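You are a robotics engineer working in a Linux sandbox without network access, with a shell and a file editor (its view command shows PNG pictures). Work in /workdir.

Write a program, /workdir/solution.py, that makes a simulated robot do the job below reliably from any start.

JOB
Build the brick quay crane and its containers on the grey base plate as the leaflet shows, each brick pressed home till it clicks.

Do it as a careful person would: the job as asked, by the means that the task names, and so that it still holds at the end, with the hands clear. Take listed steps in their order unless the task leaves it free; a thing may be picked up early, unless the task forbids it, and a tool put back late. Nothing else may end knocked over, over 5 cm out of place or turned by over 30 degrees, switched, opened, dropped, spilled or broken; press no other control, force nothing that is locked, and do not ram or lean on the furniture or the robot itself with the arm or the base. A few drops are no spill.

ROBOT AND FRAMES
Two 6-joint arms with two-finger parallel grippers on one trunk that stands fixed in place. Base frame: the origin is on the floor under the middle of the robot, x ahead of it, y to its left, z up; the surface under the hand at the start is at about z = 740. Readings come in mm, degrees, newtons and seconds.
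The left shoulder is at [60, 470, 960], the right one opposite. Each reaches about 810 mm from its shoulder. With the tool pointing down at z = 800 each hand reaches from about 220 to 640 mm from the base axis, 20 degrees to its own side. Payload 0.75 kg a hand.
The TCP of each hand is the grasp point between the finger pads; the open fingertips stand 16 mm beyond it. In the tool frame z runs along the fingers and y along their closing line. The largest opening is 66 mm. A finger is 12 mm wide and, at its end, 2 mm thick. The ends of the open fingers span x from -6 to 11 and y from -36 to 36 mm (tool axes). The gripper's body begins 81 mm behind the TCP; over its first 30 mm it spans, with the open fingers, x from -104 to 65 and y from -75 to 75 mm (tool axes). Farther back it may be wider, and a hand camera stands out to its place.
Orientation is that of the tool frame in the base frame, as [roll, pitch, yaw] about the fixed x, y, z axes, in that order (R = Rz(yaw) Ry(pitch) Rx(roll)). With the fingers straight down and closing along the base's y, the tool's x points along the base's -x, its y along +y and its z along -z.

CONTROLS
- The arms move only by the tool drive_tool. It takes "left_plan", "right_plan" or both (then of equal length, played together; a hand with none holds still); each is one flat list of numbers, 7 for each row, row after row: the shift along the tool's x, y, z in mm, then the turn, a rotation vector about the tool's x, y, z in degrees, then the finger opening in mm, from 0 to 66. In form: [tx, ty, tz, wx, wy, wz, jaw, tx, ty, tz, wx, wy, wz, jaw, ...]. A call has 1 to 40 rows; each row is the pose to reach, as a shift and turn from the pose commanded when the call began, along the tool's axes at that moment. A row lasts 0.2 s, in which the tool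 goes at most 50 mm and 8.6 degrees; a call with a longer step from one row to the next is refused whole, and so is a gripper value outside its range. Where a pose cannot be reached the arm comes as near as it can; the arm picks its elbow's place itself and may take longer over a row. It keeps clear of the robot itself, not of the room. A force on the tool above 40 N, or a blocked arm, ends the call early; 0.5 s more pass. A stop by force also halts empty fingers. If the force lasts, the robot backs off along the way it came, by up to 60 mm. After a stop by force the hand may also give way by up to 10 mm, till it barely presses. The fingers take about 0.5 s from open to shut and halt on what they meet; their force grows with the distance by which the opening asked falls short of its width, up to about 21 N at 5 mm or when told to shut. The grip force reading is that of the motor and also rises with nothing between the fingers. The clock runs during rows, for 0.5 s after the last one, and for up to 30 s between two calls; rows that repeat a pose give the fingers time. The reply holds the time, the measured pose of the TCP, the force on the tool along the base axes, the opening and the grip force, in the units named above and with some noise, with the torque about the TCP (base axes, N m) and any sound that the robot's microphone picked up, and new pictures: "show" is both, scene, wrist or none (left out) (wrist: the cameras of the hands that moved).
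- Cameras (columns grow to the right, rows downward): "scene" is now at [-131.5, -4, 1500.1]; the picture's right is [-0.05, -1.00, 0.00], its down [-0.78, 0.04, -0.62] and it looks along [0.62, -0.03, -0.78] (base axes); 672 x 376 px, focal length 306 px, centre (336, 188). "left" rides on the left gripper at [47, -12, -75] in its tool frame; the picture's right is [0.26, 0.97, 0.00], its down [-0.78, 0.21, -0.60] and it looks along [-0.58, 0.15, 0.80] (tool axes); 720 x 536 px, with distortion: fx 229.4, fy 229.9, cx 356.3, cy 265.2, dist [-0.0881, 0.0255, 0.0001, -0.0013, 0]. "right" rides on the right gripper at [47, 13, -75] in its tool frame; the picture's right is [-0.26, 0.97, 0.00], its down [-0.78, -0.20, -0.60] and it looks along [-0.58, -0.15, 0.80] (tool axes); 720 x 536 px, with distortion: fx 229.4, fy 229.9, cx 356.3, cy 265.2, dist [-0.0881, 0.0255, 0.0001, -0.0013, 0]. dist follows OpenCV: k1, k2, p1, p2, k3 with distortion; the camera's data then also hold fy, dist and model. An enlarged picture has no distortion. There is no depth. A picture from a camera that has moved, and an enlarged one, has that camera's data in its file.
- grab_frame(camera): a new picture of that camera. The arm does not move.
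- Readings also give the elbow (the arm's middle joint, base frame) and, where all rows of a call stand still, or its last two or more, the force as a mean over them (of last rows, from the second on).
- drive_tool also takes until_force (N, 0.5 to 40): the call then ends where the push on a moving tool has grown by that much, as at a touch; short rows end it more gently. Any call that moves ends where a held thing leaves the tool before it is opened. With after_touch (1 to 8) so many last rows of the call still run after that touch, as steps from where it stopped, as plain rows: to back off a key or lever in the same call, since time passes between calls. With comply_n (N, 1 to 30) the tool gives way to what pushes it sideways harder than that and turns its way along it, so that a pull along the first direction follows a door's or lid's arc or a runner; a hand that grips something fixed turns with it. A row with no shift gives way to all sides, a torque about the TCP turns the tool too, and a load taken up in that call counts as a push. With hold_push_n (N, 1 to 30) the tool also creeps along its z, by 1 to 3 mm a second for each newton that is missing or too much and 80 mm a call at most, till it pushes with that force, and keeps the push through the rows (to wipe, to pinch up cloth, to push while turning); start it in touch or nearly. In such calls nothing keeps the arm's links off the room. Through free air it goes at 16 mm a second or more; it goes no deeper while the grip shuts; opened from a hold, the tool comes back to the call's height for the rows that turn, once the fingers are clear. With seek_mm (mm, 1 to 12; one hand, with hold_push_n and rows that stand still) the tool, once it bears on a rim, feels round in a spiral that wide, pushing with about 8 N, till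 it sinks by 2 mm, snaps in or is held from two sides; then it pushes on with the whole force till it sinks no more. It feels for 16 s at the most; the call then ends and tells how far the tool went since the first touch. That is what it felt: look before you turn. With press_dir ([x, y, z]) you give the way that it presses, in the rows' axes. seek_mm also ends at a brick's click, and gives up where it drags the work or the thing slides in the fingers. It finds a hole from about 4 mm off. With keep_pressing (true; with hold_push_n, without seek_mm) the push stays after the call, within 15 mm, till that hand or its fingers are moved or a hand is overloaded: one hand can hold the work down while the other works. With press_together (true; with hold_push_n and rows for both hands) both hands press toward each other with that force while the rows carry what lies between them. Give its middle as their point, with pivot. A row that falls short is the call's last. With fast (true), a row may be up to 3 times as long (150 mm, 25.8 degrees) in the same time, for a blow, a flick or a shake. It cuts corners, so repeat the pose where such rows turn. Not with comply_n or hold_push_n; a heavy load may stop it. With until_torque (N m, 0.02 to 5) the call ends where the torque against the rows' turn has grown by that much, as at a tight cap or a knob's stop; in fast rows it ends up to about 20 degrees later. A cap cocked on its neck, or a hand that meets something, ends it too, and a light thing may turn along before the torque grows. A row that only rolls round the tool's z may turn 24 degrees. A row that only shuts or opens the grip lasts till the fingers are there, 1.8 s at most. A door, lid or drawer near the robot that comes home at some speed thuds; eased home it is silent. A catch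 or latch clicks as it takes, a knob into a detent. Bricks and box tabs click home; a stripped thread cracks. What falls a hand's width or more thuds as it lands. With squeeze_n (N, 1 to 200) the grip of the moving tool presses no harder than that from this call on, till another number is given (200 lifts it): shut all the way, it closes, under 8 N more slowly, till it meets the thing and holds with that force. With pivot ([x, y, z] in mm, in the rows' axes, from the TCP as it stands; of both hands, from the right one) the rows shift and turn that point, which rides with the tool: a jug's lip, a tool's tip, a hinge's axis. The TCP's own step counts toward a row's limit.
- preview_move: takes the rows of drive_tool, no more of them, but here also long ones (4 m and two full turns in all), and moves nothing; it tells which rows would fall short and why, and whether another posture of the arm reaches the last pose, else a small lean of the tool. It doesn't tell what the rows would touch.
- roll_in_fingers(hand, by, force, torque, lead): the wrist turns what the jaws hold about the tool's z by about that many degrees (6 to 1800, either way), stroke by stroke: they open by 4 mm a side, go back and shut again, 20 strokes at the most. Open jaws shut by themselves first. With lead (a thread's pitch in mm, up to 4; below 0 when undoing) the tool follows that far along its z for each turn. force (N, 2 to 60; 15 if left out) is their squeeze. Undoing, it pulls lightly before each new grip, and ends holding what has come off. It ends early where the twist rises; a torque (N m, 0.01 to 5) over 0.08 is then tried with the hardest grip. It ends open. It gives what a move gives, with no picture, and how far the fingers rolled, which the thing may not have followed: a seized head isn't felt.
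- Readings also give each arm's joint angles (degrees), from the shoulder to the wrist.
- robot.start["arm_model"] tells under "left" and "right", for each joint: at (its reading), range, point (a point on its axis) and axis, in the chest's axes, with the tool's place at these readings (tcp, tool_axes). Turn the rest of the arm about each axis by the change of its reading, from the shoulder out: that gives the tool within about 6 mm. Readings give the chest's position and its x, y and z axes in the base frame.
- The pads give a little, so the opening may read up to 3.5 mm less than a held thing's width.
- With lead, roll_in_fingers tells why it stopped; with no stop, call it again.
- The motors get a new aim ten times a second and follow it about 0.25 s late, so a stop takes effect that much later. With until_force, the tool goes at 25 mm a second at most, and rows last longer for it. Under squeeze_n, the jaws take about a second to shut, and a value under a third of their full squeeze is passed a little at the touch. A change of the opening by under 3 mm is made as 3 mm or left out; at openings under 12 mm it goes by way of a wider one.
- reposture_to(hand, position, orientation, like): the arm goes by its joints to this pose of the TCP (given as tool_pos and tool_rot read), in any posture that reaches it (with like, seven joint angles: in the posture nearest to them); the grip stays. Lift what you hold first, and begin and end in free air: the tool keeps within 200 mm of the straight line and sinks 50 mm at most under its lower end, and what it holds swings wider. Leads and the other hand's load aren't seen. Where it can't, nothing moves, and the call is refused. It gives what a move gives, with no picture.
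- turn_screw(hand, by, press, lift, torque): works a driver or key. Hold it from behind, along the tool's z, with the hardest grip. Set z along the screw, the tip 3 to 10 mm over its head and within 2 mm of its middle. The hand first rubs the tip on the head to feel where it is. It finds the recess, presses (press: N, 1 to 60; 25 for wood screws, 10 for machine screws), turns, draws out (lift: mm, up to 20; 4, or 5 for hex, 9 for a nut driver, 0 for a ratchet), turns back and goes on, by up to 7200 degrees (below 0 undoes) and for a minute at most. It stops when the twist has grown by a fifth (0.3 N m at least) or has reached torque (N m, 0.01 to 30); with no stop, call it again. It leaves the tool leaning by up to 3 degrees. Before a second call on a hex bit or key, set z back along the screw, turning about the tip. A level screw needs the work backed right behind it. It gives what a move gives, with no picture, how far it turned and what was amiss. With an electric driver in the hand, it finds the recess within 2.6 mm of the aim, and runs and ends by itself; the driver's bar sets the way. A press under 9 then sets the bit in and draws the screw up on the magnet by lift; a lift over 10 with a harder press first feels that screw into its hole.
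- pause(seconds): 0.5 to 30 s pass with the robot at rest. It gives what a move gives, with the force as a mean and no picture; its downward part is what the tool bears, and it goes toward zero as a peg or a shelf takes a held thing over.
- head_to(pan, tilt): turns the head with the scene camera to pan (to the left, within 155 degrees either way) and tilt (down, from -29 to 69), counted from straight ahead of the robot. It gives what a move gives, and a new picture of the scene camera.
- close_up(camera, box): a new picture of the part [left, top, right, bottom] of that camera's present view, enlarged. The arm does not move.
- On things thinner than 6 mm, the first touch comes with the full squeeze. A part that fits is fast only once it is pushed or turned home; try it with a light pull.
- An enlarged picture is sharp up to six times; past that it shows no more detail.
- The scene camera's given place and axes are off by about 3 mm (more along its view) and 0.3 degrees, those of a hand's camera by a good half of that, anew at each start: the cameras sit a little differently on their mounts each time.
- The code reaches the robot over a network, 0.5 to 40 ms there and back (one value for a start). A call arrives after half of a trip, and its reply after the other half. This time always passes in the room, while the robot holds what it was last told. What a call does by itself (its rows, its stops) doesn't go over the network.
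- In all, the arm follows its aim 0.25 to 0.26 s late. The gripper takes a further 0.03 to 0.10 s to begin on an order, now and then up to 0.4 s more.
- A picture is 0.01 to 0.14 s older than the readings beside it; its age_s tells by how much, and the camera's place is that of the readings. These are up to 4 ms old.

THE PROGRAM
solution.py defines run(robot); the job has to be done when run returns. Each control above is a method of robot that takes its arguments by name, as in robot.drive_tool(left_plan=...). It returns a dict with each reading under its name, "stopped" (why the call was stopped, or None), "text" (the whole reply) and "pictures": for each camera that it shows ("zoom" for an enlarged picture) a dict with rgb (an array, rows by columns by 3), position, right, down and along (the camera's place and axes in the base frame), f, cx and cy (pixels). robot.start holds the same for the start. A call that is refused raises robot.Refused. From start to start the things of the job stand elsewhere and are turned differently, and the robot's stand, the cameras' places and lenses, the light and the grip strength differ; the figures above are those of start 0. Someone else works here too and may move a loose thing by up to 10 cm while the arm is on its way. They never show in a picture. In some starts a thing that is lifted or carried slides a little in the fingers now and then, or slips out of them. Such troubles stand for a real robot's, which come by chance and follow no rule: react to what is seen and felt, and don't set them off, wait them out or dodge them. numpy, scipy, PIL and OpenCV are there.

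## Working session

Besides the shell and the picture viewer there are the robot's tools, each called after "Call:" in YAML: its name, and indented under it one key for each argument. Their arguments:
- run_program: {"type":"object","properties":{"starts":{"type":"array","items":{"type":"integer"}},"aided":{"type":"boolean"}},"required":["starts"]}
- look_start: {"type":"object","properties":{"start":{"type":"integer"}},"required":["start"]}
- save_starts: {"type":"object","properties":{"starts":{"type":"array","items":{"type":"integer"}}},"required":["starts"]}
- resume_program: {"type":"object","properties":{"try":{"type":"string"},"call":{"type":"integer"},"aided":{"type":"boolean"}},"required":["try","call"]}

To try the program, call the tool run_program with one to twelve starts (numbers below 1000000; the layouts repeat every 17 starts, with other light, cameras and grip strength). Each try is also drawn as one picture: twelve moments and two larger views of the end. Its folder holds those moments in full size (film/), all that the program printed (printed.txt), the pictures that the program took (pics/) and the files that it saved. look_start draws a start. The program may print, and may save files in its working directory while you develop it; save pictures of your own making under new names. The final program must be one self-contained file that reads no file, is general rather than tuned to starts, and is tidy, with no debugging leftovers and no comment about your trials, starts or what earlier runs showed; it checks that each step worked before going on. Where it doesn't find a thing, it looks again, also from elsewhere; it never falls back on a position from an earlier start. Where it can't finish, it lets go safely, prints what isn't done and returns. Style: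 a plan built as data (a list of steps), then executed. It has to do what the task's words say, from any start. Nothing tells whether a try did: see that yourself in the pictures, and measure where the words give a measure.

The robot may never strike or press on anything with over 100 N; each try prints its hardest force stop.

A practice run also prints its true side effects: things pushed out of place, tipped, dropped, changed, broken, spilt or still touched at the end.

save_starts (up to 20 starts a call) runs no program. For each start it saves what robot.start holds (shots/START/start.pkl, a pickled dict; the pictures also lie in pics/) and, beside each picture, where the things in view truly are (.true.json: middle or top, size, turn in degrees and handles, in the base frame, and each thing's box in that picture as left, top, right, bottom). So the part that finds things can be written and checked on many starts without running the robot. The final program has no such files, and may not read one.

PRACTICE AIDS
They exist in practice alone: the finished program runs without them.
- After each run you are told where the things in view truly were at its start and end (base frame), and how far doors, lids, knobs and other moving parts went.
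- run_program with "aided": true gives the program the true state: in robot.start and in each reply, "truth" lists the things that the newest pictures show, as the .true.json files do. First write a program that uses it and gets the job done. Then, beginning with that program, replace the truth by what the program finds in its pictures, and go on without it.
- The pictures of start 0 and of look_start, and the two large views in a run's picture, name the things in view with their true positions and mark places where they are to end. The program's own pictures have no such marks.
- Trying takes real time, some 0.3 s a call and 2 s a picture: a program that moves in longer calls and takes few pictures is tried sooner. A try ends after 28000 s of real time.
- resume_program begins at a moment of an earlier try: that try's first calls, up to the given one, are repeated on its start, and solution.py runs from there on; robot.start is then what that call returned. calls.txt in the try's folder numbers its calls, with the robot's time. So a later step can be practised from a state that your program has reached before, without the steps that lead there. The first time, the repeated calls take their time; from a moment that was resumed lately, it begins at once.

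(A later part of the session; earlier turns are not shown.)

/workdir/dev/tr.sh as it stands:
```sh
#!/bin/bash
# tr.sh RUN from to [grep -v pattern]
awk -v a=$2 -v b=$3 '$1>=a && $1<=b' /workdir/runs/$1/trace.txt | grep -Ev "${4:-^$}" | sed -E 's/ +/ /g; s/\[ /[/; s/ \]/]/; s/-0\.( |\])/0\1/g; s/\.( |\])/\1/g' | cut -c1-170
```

Call:
run_program:
  starts: [18,21,24,26,27,28,31,22]
  aided: true

```text
start 18: the program ran to its end; ended at 1567 s after 817 calls; force stops 1, the hardest at 40 N; side effects: none; picture: runs/021_start18/film.png
truly, at the start (base frame, mm): grey base plate middle [401.0, -73.0, 745.0], turned 90.0 degrees; red two-by-four brick middle [297.0, -269.0, 752.0], turned 80.0 degrees; blue two-by-four brick middle [441.0, -257.0, 752.0], turned -90.0 degrees; black round brick middle [547.0, 134.0, 752.0], turned -115.0 degrees; black two-by-two brick middle [431.0, 241.0, 752.0], turned -169.0 degrees; black two-by-two brick middle [485.0, 21.0, 752.0], turned -167.0 degrees; green two-by-four brick middle [335.0, 189.0, 752.0], turned 85.0 degrees; white two-by-three brick middle [308.0, 59.0, 752.0], turned -93.0 degrees; yellow two-by-two brick middle [641.0, 120.0, 752.0], turned 15.0 degrees; yellow two-by-two brick middle [530.0, -345.0, 752.0], turned -17.0 degrees; yellow two-by-two brick middle [378.0, -324.0, 752.0], turned 31.0 degrees; yellow two-by-two brick middle [314.0, -80.0, 752.0], turned 6.0 degrees; yellow two-by-ten building plate middle [534.0, -81.0, 745.0], turned 134.0 degrees; blue two-by-two brick middle [506.0, -220.0, 752.0], turned -14.0 degrees; red two-by-two brick middle [498.0, 160.0, 752.0], turned -108.0 degrees; clear blue two-by-two brick middle [376.0, -205.0, 752.0], turned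 -69.0 degrees
truly, at the end (base frame, mm): grey base plate middle [427.0, -29.0, 745.0], turned 96.0 degrees; red two-by-four brick middle [390.0, 16.0, 758.0], turned -84.0 degrees; blue two-by-four brick middle [400.0, -80.0, 758.0], turned 96.0 degrees; black round brick middle [460.0, -114.0, 758.0], turned -44.0 degrees; black two-by-two brick middle [452.0, 38.0, 758.0], turned -174.0 degrees; black two-by-two brick middle [462.0, -57.0, 758.0], turned -84.0 degrees; green two-by-four brick middle [392.0, 0.0, 777.0], turned -84.0 degrees; white two-by-three brick middle [399.0, -72.0, 778.0], turned -84.0 degrees; yellow two-by-two brick middle [462.0, -57.0, 797.0], turned -84.0 degrees; yellow two-by-two brick middle [452.0, 38.0, 796.0], turned 6.0 degrees; yellow two-by-two brick middle [462.0, -57.0, 777.0], turned -84.0 degrees; yellow two-by-two brick middle [452.0, 38.0, 777.0], turned 6.0 degrees; yellow two-by-ten building plate middle [459.0, -25.0, 809.0], turned 96.0 degrees; blue two-by-two brick middle [452.0, 38.0, 822.0], turned 6.0 degrees; red two-by-two brick middle [457.0, -9.0, 822.0], turned -84.0 degrees; clear blue two-by-two brick middle [462.0, -57.0, 822.0], turned -174.0 degrees
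panel 2, red 2x4: the red 2x4 is not where it was
panel 2, blue 2x4: the blue 2x4 does not come to rest over its studs
panel 2, black bollard: the base plate is not where it was
panel 7, yellow beam: the base plate is not where it was
built 19 clicks 19 calls 817 {'taps': 125, 'pics': 343, 'surveys': 6, 'pushes': 2, 'picks': 36} real 2240

start 21: the program ran to its end; ended at 1507 s after 569 calls; force stops 0; side effects: none; picture: runs/021_start21/film.png
truly, at the start (base frame, mm): grey base plate middle [511.0, -122.0, 745.0], turned -58.0 degrees; red two-by-four brick middle [577.0, -286.0, 752.0], turned 88.0 degrees; blue two-by-four brick middle [343.0, -72.0, 752.0], turned -68.0 degrees; black round brick middle [627.0, 137.0, 752.0], turned -139.0 degrees; black two-by-two brick middle [345.0, -199.0, 752.0], turned -66.0 degrees; black two-by-two brick middle [312.0, -256.0, 752.0], turned 10.0 degrees; green two-by-four brick middle [330.0, 170.0, 752.0], turned -68.0 degrees; white two-by-three brick middle [341.0, 86.0, 752.0], turned 1.0 degrees; yellow two-by-two brick middle [576.0, 23.0, 752.0], turned -9.0 degrees; yellow two-by-two brick middle [455.0, -282.0, 752.0], turned 95.0 degrees; yellow two-by-two brick middle [276.0, -70.0, 752.0], turned -144.0 degrees; yellow two-by-two brick middle [564.0, -435.0, 752.0], turned -26.0 degrees; yellow two-by-ten building plate middle [441.0, 159.0, 745.0], turned -113.0 degrees; blue two-by-two brick middle [307.0, -353.0, 752.0], turned -145.0 degrees; red two-by-two brick middle [528.0, 99.0, 752.0], turned 175.0 degrees; clear blue two-by-two brick middle [457.0, -382.0, 752.0], turned 112.0 degrees
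truly, at the end (base frame, mm): grey base plate middle [493.0, -137.0, 745.0], turned -51.0 degrees; red two-by-four brick middle [437.0, -120.0, 758.0], turned -51.0 degrees; blue two-by-four brick middle [498.0, -194.0, 758.0], turned 129.0 degrees; black round brick middle [567.0, -190.0, 758.0], turned 111.0 degrees; black two-by-two brick middle [477.0, -67.0, 758.0], turned -51.0 degrees; black two-by-two brick middle [538.0, -141.0, 758.0], turned 39.0 degrees; green two-by-four brick middle [447.0, -132.0, 777.0], turned 129.0 degrees; white two-by-three brick middle [493.0, -188.0, 777.0], turned 129.0 degrees; yellow two-by-two brick middle [538.0, -141.0, 797.0], turned -141.0 degrees; yellow two-by-two brick middle [477.0, -67.0, 777.0], turned 39.0 degrees; yellow two-by-two brick middle [538.0, -141.0, 777.0], turned 129.0 degrees; yellow two-by-two brick middle [476.0, -67.0, 797.0], turned -51.0 degrees; yellow two-by-ten building plate middle [441.0, 159.0, 745.0], turned -113.0 degrees; blue two-by-two brick middle [307.0, -353.0, 752.0], turned -145.0 degrees; red two-by-two brick middle [528.0, 99.0, 752.0], turned 175.0 degrees; clear blue two-by-two brick middle [457.0, -382.0, 752.0], turned 112.0 degrees
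panel 7, yellow beam: the base plate is not to be seen
panel 7, yellow beam: the base plate is not to be seen
panel 7, yellow beam: the base plate is not to be seen
panel 7, yellow beam: the base plate is not to be seen
panel 7, yellow beam: the base plate is not to be seen
panel 7, yellow beam: the base plate is not to be seen
panel 7, yellow beam: the base plate is not to be seen
not done: yellow beam (panel 7), blue 2x2 (panel 8), red 2x2 (panel 8), clear 2x2 (panel 8), white roof (panel 9), blue slope (panel 9), black drum (panel 10), orange lamp (panel 10)
built 11 clicks 11 calls 569 {'taps': 47, 'pics': 349, 'surveys': 11, 'pushes': 0, 'picks': 15} real 2506

start 24: the program ran to its end; ended at 1481 s after 755 calls; force stops 0; side effects: none; picture: runs/021_start24/film.png
truly, at the start (base frame, mm): grey base plate middle [386.0, -108.0, 745.0], turned -173.0 degrees; red two-by-four brick middle [508.0, -216.0, 752.0], turned 5.0 degrees; blue two-by-four brick middle [354.0, -242.0, 752.0], turned 71.0 degrees; black round brick middle [284.0, 188.0, 752.0], turned 170.0 degrees; black two-by-two brick middle [537.0, -101.0, 752.0], turned 35.0 degrees; black two-by-two brick middle [582.0, -272.0, 752.0], turned -120.0 degrees; green two-by-four brick middle [311.0, 368.0, 752.0], turned 8.0 degrees; white two-by-three brick middle [337.0, 1.0, 752.0], turned 30.0 degrees; yellow two-by-two brick middle [678.0, 166.0, 752.0], turned -156.0 degrees; yellow two-by-two brick middle [440.0, -214.0, 752.0], turned -92.0 degrees; yellow two-by-two brick middle [413.0, 86.0, 752.0], turned 74.0 degrees; yellow two-by-two brick middle [507.0, -378.0, 752.0], turned -102.0 degrees; yellow two-by-ten building plate middle [396.0, 250.0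, 745.0], turned -12.0 degrees; blue two-by-two brick middle [406.0, -336.0, 752.0], turned -122.0 degrees; red two-by-two brick middle [555.0, 201.0, 752.0], turned -146.0 degrees; clear blue two-by-two brick middle [500.0, -286.0, 752.0], turned 115.0 degrees
truly, at the end (base frame, mm): grey base plate middle [406.0, -91.0, 745.0], turned -172.0 degrees; red two-by-four brick middle [449.0, -52.0, 758.0], turned -172.0 degrees; blue two-by-four brick middle [354.0, -66.0, 758.0], turned -172.0 degrees; black round brick middle [322.0, -127.0, 758.0], turned -172.0 degrees; black two-by-two brick middle [379.0, -127.0, 758.0], turned -82.0 degrees; black two-by-two brick middle [474.0, -114.0, 758.0], turned 98.0 degrees; green two-by-four brick middle [433.0, -55.0, 777.0], turned -172.0 degrees; white two-by-three brick middle [362.0, -65.0, 777.0], turned -172.0 degrees; yellow two-by-two brick middle [379.0, -127.0, 797.0], turned 8.0 degrees; yellow two-by-two brick middle [474.0, -114.0, 777.0], turned 98.0 degrees; yellow two-by-two brick middle [474.0, -113.0, 796.0], turned 8.0 degrees; yellow two-by-two brick middle [379.0, -127.0, 777.0], turned -172.0 degrees; yellow two-by-ten building plate middle [410.0, -123.0, 809.0], turned 8.0 degrees; blue two-by-two brick middle [474.0, -113.0, 822.0], turned 8.0 degrees; red two-by-two brick middle [426.0, -120.0, 822.0], turned -172.0 degrees; clear blue two-by-two brick middle [379.0, -127.0, 822.0], turned -82.0 degrees
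panel 6, yellow 2x2: the yellow 2x2 is not where it was
panel 6, yellow 2x2: the yellow 2x2 does not come to rest over its studs
built 19 clicks 19 calls 755 {'taps': 115, 'pics': 306, 'surveys': 4, 'pushes': 1, 'picks': 30} real 2043

start 26: the program ran to its end; ended at 2317 s after 983 calls; force stops 0; side effects: none; picture: runs/021_start26/film.png
truly, at the start (base frame, mm): grey base plate middle [400.0, -276.0, 745.0], turned 93.0 degrees; red two-by-four brick middle [299.0, -374.0, 752.0], turned 63.0 degrees; blue two-by-four brick middle [280.0, -494.0, 752.0], turned -72.0 degrees; black round brick middle [413.0, 195.0, 752.0], turned 118.0 degrees; black two-by-two brick middle [297.0, 143.0, 752.0], turned 66.0 degrees; black two-by-two brick middle [493.0, -443.0, 752.0], turned -171.0 degrees; green two-by-four brick middle [285.0, -120.0, 752.0], turned 163.0 degrees; white two-by-three brick middle [355.0, -33.0, 752.0], turned -135.0 degrees; yellow two-by-two brick middle [284.0, 54.0, 752.0], turned -151.0 degrees; yellow two-by-two brick middle [526.0, -332.0, 752.0], turned 174.0 degrees; yellow two-by-two brick middle [360.0, -539.0, 752.0], turned -52.0 degrees; yellow two-by-two brick middle [307.0, -303.0, 752.0], turned 163.0 degrees; yellow two-by-ten building plate middle [430.0, 3.0, 745.0], turned -85.0 degrees; blue two-by-two brick middle [548.0, -233.0, 752.0], turned 155.0 degrees; red two-by-two brick middle [489.0, -176.0, 752.0], turned 1.0 degrees; clear blue two-by-two brick middle [418.0, -457.0, 752.0], turned 21.0 degrees
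truly, at the end (base frame, mm): grey base plate middle [466.0, -328.0, 745.0], turned 119.0 degrees; red two-by-four brick middle [415.0, -301.0, 758.0], turned -61.0 degrees; blue two-by-four brick middle [461.0, -385.0, 758.0], turned 119.0 degrees; black round brick middle [530.0, -394.0, 758.0], turned 162.0 degrees; black two-by-two brick middle [510.0, -341.0, 758.0], turned -62.0 degrees; black two-by-two brick middle [464.0, -256.0, 758.0], turned 29.0 degrees; green two-by-four brick middle [423.0, -315.0, 777.0], turned -61.0 degrees; white two-by-three brick middle [457.0, -378.0, 777.0], turned 119.0 degrees; yellow two-by-two brick middle [510.0, -341.0, 797.0], turned 29.0 degrees; yellow two-by-two brick middle [464.0, -256.0, 796.0], turned -151.0 degrees; yellow two-by-two brick middle [510.0, -341.0, 777.0], turned -151.0 degrees; yellow two-by-two brick middle [464.0, -256.0, 777.0], turned 29.0 degrees; yellow two-by-ten building plate middle [494.0, -313.0, 809.0], turned 119.0 degrees; blue two-by-two brick middle [463.0, -256.0, 822.0], turned 29.0 degrees; red two-by-two brick middle [486.0, -299.0, 822.0], turned -151.0 degrees; clear blue two-by-two brick middle [509.0, -341.0, 822.0], turned -61.0 degrees
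panel 2, blue 2x4: the base plate is not where it was
panel 2, black bollard: the base plate is not where it was
panel 2, black bollard: the base plate is not where it was
panel 2, black bollard: something lies where the black bollard was to be put down
panel 2, black bollard: the base plate is not where it was
panel 2, black bollard: the base plate is not where it was
panel 2, black bollard: the base plate is not where it was
panel 10, orange lamp: the orange lamp is not where it was
panel 10, orange lamp: the base plate is not to be seen
panel 10, orange lamp: the base plate is not to be seen
panel 10, orange lamp: the base plate is not to be seen
panel 10, orange lamp: the base plate is not to be seen
panel 10, orange lamp: the base plate is not to be seen
panel 10, orange lamp: the base plate is not to be seen
not done: orange lamp (panel 10)
built 18 clicks 19 calls 983 {'taps': 125, 'pics': 534, 'surveys': 17, 'pushes': 2, 'picks': 34} real 3833

start 27: the program ran to its end; ended at 1322 s after 704 calls; force stops 2, the hardest at 40 N; side effects: none; picture: runs/021_start27/film.png
truly, at the start (base frame, mm): grey base plate middle [453.0, -17.0, 745.0], turned 95.0 degrees; red two-by-four brick middle [601.0, 45.0, 752.0], turned 59.0 degrees; blue two-by-four brick middle [417.0, -231.0, 752.0], turned -67.0 degrees; black round brick middle [713.0, 234.0, 752.0], turned 151.0 degrees; black two-by-two brick middle [341.0, 115.0, 752.0], turned 11.0 degrees; black two-by-two brick middle [546.0, -261.0, 752.0], turned -11.0 degrees; green two-by-four brick middle [385.0, 333.0, 752.0], turned 151.0 degrees; white two-by-three brick middle [555.0, 203.0, 752.0], turned 94.0 degrees; yellow two-by-two brick middle [521.0, -182.0,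 752.0], turned 15.0 degrees; yellow two-by-two brick middle [550.0, -60.0, 752.0], turned -157.0 degrees; yellow two-by-two brick middle [358.0, -106.0, 752.0], turned 75.0 degrees; yellow two-by-two brick middle [336.0, -19.0, 752.0], turned 172.0 degrees; yellow two-by-ten building plate middle [488.0, 226.0, 745.0], turned -100.0 degrees; blue two-by-two brick middle [616.0, -168.0, 752.0], turned 85.0 degrees; red two-by-two brick middle [614.0, 200.0, 752.0], turned 141.0 degrees; clear blue two-by-two brick middle [612.0, -71.0, 752.0], turned -26.0 degrees
truly, at the end (base frame, mm): grey base plate middle [455.0, -11.0, 745.0], turned 97.0 degrees; red two-by-four brick middle [417.0, 32.0, 758.0], turned 97.0 degrees; blue two-by-four brick middle [429.0, -63.0, 758.0], turned 97.0 degrees; black round brick middle [489.0, -96.0, 758.0], turned -97.0 degrees; black two-by-two brick middle [479.0, 56.0, 758.0], turned -173.0 degrees; black two-by-two brick middle [490.0, -39.0, 758.0], turned 7.0 degrees; green two-by-four brick middle [419.0, 17.0, 777.0], turned -83.0 degrees; white two-by-three brick middle [428.0, -55.0, 777.0], turned 97.0 degrees; yellow two-by-two brick middle [479.0, 56.0, 796.0], turned -83.0 degrees; yellow two-by-two brick middle [490.0, -39.0, 796.0], turned -83.0 degrees; yellow two-by-two brick middle [490.0, -39.0, 777.0], turned 7.0 degrees; yellow two-by-two brick middle [479.0, 56.0, 777.0], turned -173.0 degrees; yellow two-by-ten building plate middle [486.0, -8.0, 809.0], turned -83.0 degrees; blue two-by-two brick middle [479.0, 56.0, 822.0], turned -173.0 degrees; red two-by-two brick middle [484.0, 8.0, 822.0], turned 97.0 degrees; clear blue two-by-two brick middle [490.0, -39.0, 822.0], turned 7.0 degrees
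panel 2, red 2x4: something lies where the red 2x4 was to be put down
built 19 clicks 19 calls 704 {'taps': 113, 'pics': 280, 'surveys': 3, 'pushes': 1, 'picks': 28} real 1867

start 28: the program ran to its end; ended at 1381 s after 706 calls; force stops 2, the hardest at 44 N; side effects: none; picture: runs/021_start28/film.png
truly, at the start (base frame, mm): grey base plate middle [401.0, -273.0, 745.0], turned 90.0 degrees; red two-by-four brick middle [301.0, -250.0, 752.0], turned 131.0 degrees; blue two-by-four brick middle [395.0, -459.0, 752.0], turned 86.0 degrees; black round brick middle [433.0, -143.0, 752.0], turned 59.0 degrees; black two-by-two brick middle [526.0, -320.0, 752.0], turned 2.0 degrees; black two-by-two brick middle [291.0, -604.0, 752.0], turned 141.0 degrees; green two-by-four brick middle [510.0, 32.0, 752.0], turned 87.0 degrees; white two-by-three brick middle [487.0, -239.0, 752.0], turned -79.0 degrees; yellow two-by-two brick middle [501.0, -393.0, 752.0], turned 45.0 degrees; yellow two-by-two brick middle [481.0, -485.0, 752.0], turned -125.0 degrees; yellow two-by-two brick middle [327.0, -546.0, 752.0], turned 175.0 degrees; yellow two-by-two brick middle [460.0, -602.0, 752.0], turned -146.0 degrees; yellow two-by-ten building plate middle [397.0, -10.0, 745.0], turned -84.0 degrees; blue two-by-two brick middle [382.0, -614.0, 752.0], turned 41.0 degrees; red two-by-two brick middle [666.0, -109.0, 752.0], turned 101.0 degrees; clear blue two-by-two brick middle [331.0, -403.0, 752.0], turned -89.0 degrees
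truly, at the end (base frame, mm): grey base plate middle [461.0, -256.0, 745.0], turned 94.0 degrees; red two-by-four brick middle [425.0, -211.0, 758.0], turned -86.0 degrees; blue two-by-four brick middle [432.0, -306.0, 758.0], turned -86.0 degrees; black round brick middle [491.0, -342.0, 758.0], turned -24.0 degrees; black two-by-two brick middle [488.0, -190.0, 758.0], turned -86.0 degrees; black two-by-two brick middle [495.0, -286.0, 758.0], turned 94.0 degrees; green two-by-four brick middle [426.0, -227.0, 777.0], turned -86.0 degrees; white two-by-three brick middle [432.0, -298.0, 777.0], turned 94.0 degrees; yellow two-by-two brick middle [488.0, -190.0, 777.0], turned -86.0 degrees; yellow two-by-two brick middle [495.0, -286.0, 777.0], turned -176.0 degrees; yellow two-by-two brick middle [488.0, -190.0, 797.0], turned 4.0 degrees; yellow two-by-two brick middle [495.0, -286.0, 797.0], turned -176.0 degrees; yellow two-by-ten building plate middle [492.0, -254.0, 809.0], turned 94.0 degrees; blue two-by-two brick middle [487.0, -190.0, 822.0], turned -86.0 degrees; red two-by-two brick middle [491.0, -238.0, 822.0], turned 4.0 degrees; clear blue two-by-two brick middle [494.0, -286.0, 822.0], turned -176.0 degrees
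panel 4, green 2x4: the green 2x4 is not where it was
built 19 clicks 21 calls 706 {'taps': 101, 'pics': 333, 'surveys': 5, 'pushes': 1, 'picks': 22} real 2397

start 31: the program ran to its end; ended at 265 s after 107 calls; force stops 0; side effects: none; picture: runs/021_start31/film.png
truly, at the start (base frame, mm): grey base plate middle [446.0, -225.0, 745.0], turned 92.0 degrees; red two-by-four brick middle [628.0, -479.0, 752.0], turned 62.0 degrees; blue two-by-four brick middle [357.0, -230.0, 752.0], turned -90.0 degrees; black round brick middle [600.0, 93.0, 752.0], turned 145.0 degrees; black two-by-two brick middle [545.0, -100.0, 752.0], turned 107.0 degrees; black two-by-two brick middle [467.0, -480.0, 752.0], turned -132.0 degrees; green two-by-four brick middle [356.0, 42.0, 752.0], turned 83.0 degrees; white two-by-three brick middle [411.0, 120.0, 752.0], turned 56.0 degrees; yellow two-by-two brick middle [457.0, 213.0, 752.0], turned 44.0 degrees; yellow two-by-two brick middle [559.0, -457.0, 752.0], turned -41.0 degrees; yellow two-by-two brick middle [537.0, -323.0, 752.0], turned -77.0 degrees; yellow two-by-two brick middle [604.0, -285.0, 752.0], turned 142.0 degrees; yellow two-by-ten building plate middle [472.0, 44.0, 745.0], turned -92.0 degrees; blue two-by-two brick middle [385.0, -515.0, 752.0], turned -150.0 degrees; red two-by-two brick middle [545.0, 11.0, 752.0], turned -1.0 degrees; clear blue two-by-two brick middle [493.0, -555.0, 752.0], turned 130.0 degrees
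truly, at the end (base frame, mm): grey base plate middle [446.0, -225.0, 745.0], turned 92.0 degrees; red two-by-four brick middle [628.0, -479.0, 752.0], turned 62.0 degrees; blue two-by-four brick middle [357.0, -230.0, 752.0], turned -90.0 degrees; black round brick middle [600.0, 93.0, 752.0], turned 145.0 degrees; black two-by-two brick middle [545.0, -100.0, 752.0], turned 107.0 degrees; black two-by-two brick middle [467.0, -480.0, 752.0], turned -132.0 degrees; green two-by-four brick middle [356.0, 42.0, 752.0], turned 83.0 degrees; white two-by-three brick middle [411.0, 120.0, 752.0], turned 56.0 degrees; yellow two-by-two brick middle [457.0, 213.0, 752.0], turned 44.0 degrees; yellow two-by-two brick middle [559.0, -457.0, 752.0], turned -41.0 degrees; yellow two-by-two brick middle [537.0, -323.0, 752.0], turned -77.0 degrees; yellow two-by-two brick middle [604.0, -285.0, 752.0], turned 142.0 degrees; yellow two-by-ten building plate middle [472.0, 44.0, 745.0], turned -92.0 degrees; blue two-by-two brick middle [385.0, -515.0, 752.0], turned -150.0 degrees; red two-by-two brick middle [545.0, 11.0, 752.0], turned -1.0 degrees; clear blue two-by-two brick middle [493.0, -555.0, 752.0], turned 130.0 degrees
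panel 2, red 2x4: the red 2x4 is not where it was
panel 2, red 2x4: the red 2x4 is not where it was
panel 2, red 2x4: the red 2x4 is not where it was
panel 2, red 2x4: the red 2x4 is not where it was
panel 2, red 2x4: the red 2x4 is not where it was
panel 2, red 2x4: the red 2x4 is not where it was
panel 2, red 2x4: the red 2x4 is not where it was
not done: red 2x4 (panel 2), blue 2x4 (panel 2), black bollard (panel 2), black 2x2 (panel 3), black 2x2 (panel 3), green 2x4 (panel 4), white 2x3 (panel 4), yellow 2x2 (panel 5), yellow 2x2 (panel 5), yellow 2x2 (panel 6), yellow 2x2 (panel 6), yellow beam (panel 7), blue 2x2 (panel 8), red 2x2 (panel 8), clear 2x2 (panel 8), white roof (panel 9), blue slope (panel 9), black drum (panel 10), orange lamp (panel 10)
built 0 clicks 0 calls 107 {'taps': 0, 'pics': 67, 'surveys': 8, 'pushes': 0, 'picks': 7} real 470

start 22: the program ran to its end; ended at 1172 s after 635 calls; force stops 0; side effects: none; picture: runs/021_start22/film.png
truly, at the start (base frame, mm): grey base plate middle [401.0, -73.0, 745.0], turned 90.0 degrees; red two-by-four brick middle [324.0, -278.0, 752.0], turned -8.0 degrees; blue two-by-four brick middle [481.0, -237.0, 752.0], turned -120.0 degrees; black round brick middle [440.0, 50.0, 752.0], turned -157.0 degrees; black two-by-two brick middle [651.0, 132.0, 752.0], turned 34.0 degrees; black two-by-two brick middle [514.0, 76.0, 752.0], turned -50.0 degrees; green two-by-four brick middle [311.0, 74.0, 752.0], turned 82.0 degrees; white two-by-three brick middle [310.0, 342.0, 752.0], turned -83.0 degrees; yellow two-by-two brick middle [539.0, -87.0, 752.0], turned -56.0 degrees; yellow two-by-two brick middle [543.0, -315.0, 752.0], turned 43.0 degrees; yellow two-by-two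 brick middle [306.0, -1.0, 752.0], turned 145.0 degrees; yellow two-by-two brick middle [528.0, -159.0, 752.0], turned -107.0 degrees; yellow two-by-ten building plate middle [411.0, 192.0, 745.0], turned 73.0 degrees; blue two-by-two brick middle [291.0, -92.0, 752.0], turned -115.0 degrees; red two-by-two brick middle [561.0, 153.0, 752.0], turned -11.0 degrees; clear blue two-by-two brick middle [379.0, -212.0, 752.0], turned 133.0 degrees
truly, at the end (base frame, mm): grey base plate middle [420.0, -58.0, 745.0], turned 92.0 degrees; red two-by-four brick middle [387.0, -11.0, 758.0], turned 92.0 degrees; blue two-by-four brick middle [390.0, -107.0, 758.0], turned -88.0 degrees; black round brick middle [447.0, -146.0, 758.0], turned 36.0 degrees; black two-by-two brick middle [453.0, -89.0, 758.0], turned 2.0 degrees; black two-by-two brick middle [450.0, 7.0, 758.0], turned -88.0 degrees; green two-by-four brick middle [387.0, -27.0, 777.0], turned -88.0 degrees; white two-by-three brick middle [389.0, -99.0, 777.0], turned -88.0 degrees; yellow two-by-two brick middle [450.0, 7.0, 797.0], turned 2.0 degrees; yellow two-by-two brick middle [453.0, -89.0, 797.0], turned 2.0 degrees; yellow two-by-two brick middle [450.0, 7.0, 777.0], turned 2.0 degrees; yellow two-by-two brick middle [453.0, -89.0, 777.0], turned -178.0 degrees; yellow two-by-ten building plate middle [452.0, -57.0, 809.0], turned -88.0 degrees; blue two-by-two brick middle [450.0, 7.0, 822.0], turned -178.0 degrees; red two-by-two brick middle [452.0, -41.0, 822.0], turned 2.0 degrees; clear blue two-by-two brick middle [453.0, -89.0, 822.0], turned 2.0 degrees
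panel 2, blue 2x4: the base plate is not where it was
built 19 clicks 19 calls 635 {'taps': 87, 'pics': 259, 'surveys': 3, 'pushes': 2, 'picks': 25} real 1681
```

```bash
cd /workdir; dev/tr.sh 021_start31 0 40; grep -h calibrated runs/021*/trace.txt | sed -E 's/ +/ /g'
```

```text
 13 survey plate [437.4 -227.5 -88.1] loose 19 built 0
 13 == STEP 0 red 2x4 t=13
 13 calibrate right
 22 locate 0.52 378 [4.7 -0.4 1.1 0.2 0.1 -0.2]
 22 locate 0.33 2336 [-14.3 0.5 1.4 0 0.2 -0.1]
 22 locate 0.00 0 [0 0 0 0 0 0]
 22 locate 0.34 129 [5.7 11.3 0 0 0 0.3]
 22 locate 0.00 0 [0 0 0 0 0 0]
 22 locate 0.33 229 [9.5 9.2 -0.1 0 0 -2.8]
 22 locate 0.38 229 [12.8 7.6 0.3 0 0 1.1]
 22 locate 0.53 53 [10 2 0 0.1 0 -0.7]
 22 locate 0.33 253 [16.3 8.5 0 0 0 1.2]
 22 locate 0.00 0 [0 0 0 0 0 0]
 22 locate 0.00 0 [0 0 0 0 0 0]
 22 locate 0.31 401 [13.5 1.7 0.3 0.1 0 -0.1]
 22 locate 0.00 0 [0 0 0 0 0 0]
 22 locate 0.00 0 [0 0 0 0 0 0]
 22 locate 0.29 2215 [-14.4 -0.4 0.6 0.1 0.3 -0.5]
 22 locate 0.00 0 [0 0 0 0 0 0]
 22 locate 0.25 249 [2.5 15.9 -0.1 0 0 -1.4]
 22 locate 0.26 248 [10.6 20 -0.1 0 0 -1.2]
 22 locate 0.00 0 [0 0 0 0 0 0]
 22 locate 0.00 0 [0 0 0 0 0 0]
 22 locate 0.00 0 [0 0 0 0 0 0]
 22 locate 0.00 0 [0 0 0 0 0 0]
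 22 locate 0.00 0 [0 0 0 0 0 0]
 22 locate 0.00 0 [0 0 0 0 0 0]
 22 locate 0.29 2099 [0.6 2.3 0.2 -0.1 -0.1 -0.1]
 22 calibrated [2.3 -1.1 0 -0.2 -0.6 -0.8 -8 10.4 9.8] mount [1.2 3.2 0.4]
 22 pick right red 2x4 [615.7 -479 61.7] lean 0 roll 0 twist -0 open 48 cost 0.0
 25 locate 0.00 0 [0 0 0 0 0 0]
 25 !!!! pick the red 2x4 is not where it was
 35 survey plate [437.5 -227.5 -88.1] loose 19 built 0
 35 == STEP 0 red 2x4 t=79
 35 pick right red 2x4 [615.8 -479 -118.2] lean -6 roll 0 twist -0 open 48 cost 0.2
 37 locate 0.00 0 [0 0 0 0 0 0]
 37 !!!! pick the red 2x4 is not where it was
 22 calibrated [-0.3 -0.1 1.8 1.8 -1. 2.6 0.4 -6. 6.3] mount [ 0.2 -1.1 2.2]
 188 calibrated [-2.4 0.4 0.5 3.4 -1. 0.9 0.1 -1.9 4.9] mount [ 1.3 1.6 -0.4]
 350 calibrated [ 0.3 -0.6 2.3 1.7 -1.4 3.3 3.4 -9.5 4.1] mount [ 0.2 -1.1 2.2]
 559 calibrated [-2.1 0.1 0.6 3. -0.5 1. 2.6 -2.4 2.4] mount [ 1.3 1.6 -0.4]
 568 calibrated [ 0.3 -0.7 2.3 1.8 -1.4 3.3 3.2 -9.6 3.5] mount [ 0.2 -1.1 2.2]
 22 calibrated [-1.3 -0.1 0.5 3.3 -0.5 1.3 -0.2 -5.3 4.5] mount [2.6 1.4 1.5]
 76 calibrated [ 0.8 -0.2 0.1 -2.4 1.6 0.3 6.7 -5.7 -0.7] mount [-0.8 1.7 0.2]
 352 calibrated [-1.2 -0.2 0.6 3.4 -0.7 1.4 -0.7 -5.9 3.5] mount [2.6 1.4 1.5]
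 21 calibrated [ 0.7 0.4 0.1 -1.3 -1.6 -0.6 -2.2 1.2 1.1] mount [-2.5 0.3 2.9]
 117 calibrated [-1.1 0.2 -0.1 3.8 -0.4 -1.1 -2.2 -0.2 0.6] mount [ 0.1 -0. -1.4]
 410 calibrated [-1.2 0.2 -0.2 3.9 0.1 -1.3 -1.4 -1.2 0. ] mount [ 0.1 -0. -1.4]
 418 calibrated [ 0.6 0.2 0.2 -1. -1.7 -0.7 -1.7 1. 0.7] mount [-2.5 0.3 2.9]
 428 calibrated [ 0.6 0.2 0.2 -1. -1.7 -0.7 -1.7 1. 0.7] mount [-2.5 0.3 2.9]
 590 calibrated [ 0.6 0.2 0.2 -1. -1.8 -0.7 -1.8 1.1 0.7] mount [-2.5 0.3 2.9]
 21 calibrated [ 0.7 -0. 1.4 -1.9 -4.1 -0.7 -9.9 7.3 5.7] mount [ 1.6 2.8 -1.5]
 74 calibrated [ 1.3 0. 0. -1.2 2. -4.5 -0. 2.6 -0.6] mount [-0.7 0.4 0.4]
 470 calibrated [ 0.9 -0.3 1.7 -1.8 -4.5 -0.5 -8.4 6.5 4.5] mount [ 1.6 2.8 -1.5]
 478 calibrated [ 0.9 -0.3 1.7 -1.8 -4.5 -0.5 -8.4 6.5 4.5] mount [ 1.6 2.8 -1.5]
 21 calibrated [-0. -0.2 -1.2 -0.5 1.1 1.2 -0.6 3.7 -4.9] mount [ 2.6 0.8 -0.6]
 130 calibrated [ 2.8 -0.2 0.2 0. 3.7 1.4 -1.3 -5.7 -0.5] mount [-0.2 1.3 -2.5]
 624 calibrated [ 0.1 -0.1 -0.8 -0.5 1. 1.5 0.1 4. -3.9] mount [ 2.6 0.8 -0.6]
 632 calibrated [ 0.1 -0.1 -0.8 -0.5 1. 1.5 0.1 4. -3.9] mount [ 2.6 0.8 -0.6]
 668 calibrated [ 0.1 -0.1 -0.8 -0.5 1. 1.6 0.2 3.8 -4.1] mount [ 2.6 0.8 -0.6]
 21 calibrated [-0.2 -0.1 -0.1 0.2 -0.2 1.2 0.4 -0.3 -1. ] mount [-1.2 1.4 0.1]
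 95 calibrated [-0.6 -0.5 -0. 1.8 -0.2 0.7 -1.5 0.8 -1.3] mount [-0.4 1.4 3.6]
 411 calibrated [-0.2 0. -0.1 0.4 -0.2 1.1 -0.1 -0.6 -0.6] mount [-1.2 1.4 0.1]
 420 calibrated [-0.3 -0.5 0.3 1.6 -0.8 1. -1.3 -1.4 -1.1] mount [-0.4 1.4 3.6]
 21 calibrated [-0.5 -0.4 1.1 1.3 -2.7 2. 0.8 -2.5 3.3] mount [-0.9 1.2 1.3]
 151 calibrated [ 1.7 -0.1 -0.2 -5.3 -0.5 2.1 -0.2 0.6 0.5] mount [ 1. 0.4 -2. ]
 324 calibrated [-0.3 -0.6 1.4 1.3 -3.1 2.3 -0.5 -4.8 1.5] mount [-0.9 1.2 1.3]
 332 calibrated [-0.3 -0.6 1.4 1.3 -3.1 2.3 -0.5 -4.8 1.5] mount [-0.9 1.2 1.3]
 340 calibrated [-0.3 -0.6 1.4 1.3 -3. 2.2 -0.7 -4.9 1.5] mount [-0.9 1.2 1.3]
 350 calibrated [-0.3 -0.6 1.4 1.3 -3. 2.2 -0.9 -5.1 1.5] mount [-0.9 1.2 1.3]
 358 calibrated [-0.3 -0.6 1.4 1.3 -3. 2.2 -0.9 -5.1 1.5] mount [-0.9 1.2 1.3]
 366 calibrated [-0.3 -0.5 1.3 1.3 -3. 2.2 -1. -5.2 1.5] mount [-0.9 1.2 1.3]
 22 calibrated [ 2.3 -1.1 0. -0.2 -0.6 -0.8 -8. 10.4 9.8] mount [1.2 3.2 0.4]
```

```bash
cd /workdir && wc -l src/*.py && ls dev runs | head -150
```

```text
   72 src/00_head.py
  220 src/10_geometry.py
  171 src/20_fit.py
  262 src/30_survey.py
  242 src/40_arm.py
  144 src/50_hand.py
  204 src/60_planner.py
  368 src/70_builder.py
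 1683 total
dev:
a3.py
a3b.py
dlog.py
e1.py
e10.py
e11.py
e2.py
e3.py
e4.py
e5.py
e6.py
e7.py
e8.py
e9.py
ev.py
fing.py
ground0.pkl
ground1.pkl
ground10.pkl
ground11.pkl
ground12.pkl
ground13.pkl
ground14.pkl
ground15.pkl
ground16.pkl
ground2.pkl
ground3.pkl
ground4.pkl
ground5.pkl
ground6.pkl
ground7.pkl
ground8.pkl
ground9.pkl
jl.py
kin0.py
lag.py
load.py
mk.sh
mont.py
pr.py
rp.py
see.py
t1.py
t10.py
t11.py
t12.py
t13.py
t2.py
t3.py
t4.py
t5.py
t6.py
t7.py
t8.py
t9.py
tr.sh
trace.py
xcommon.py
xlib.py

runs:
002_start0
003_start0
005_start0
006_start0
007_start0
007_start2
008_start0
009_start10
009_start2
009_start4
010_start0
010_start14
011_start0
011_start1
011_start11
011_start3
011_start5
011_start6
011_start7
011_start8
011_start9
012_start14
013_start14
013_start3
014_start10
014_start12
014_start13
014_start14
014_start15
014_start16
014_start2
014_start4
015_start12
015_start15
015_start2
016_start13
016_start2
017_start0
017_start3
017_start5
018_start0
018_start12
018_start14
018_start16
018_start3
018_start5
018_start6
018_start8
019_start0
020_start0
021_start18
021_start21
021_start22
021_start24
021_start26
021_start27
021_start28
021_start31
```

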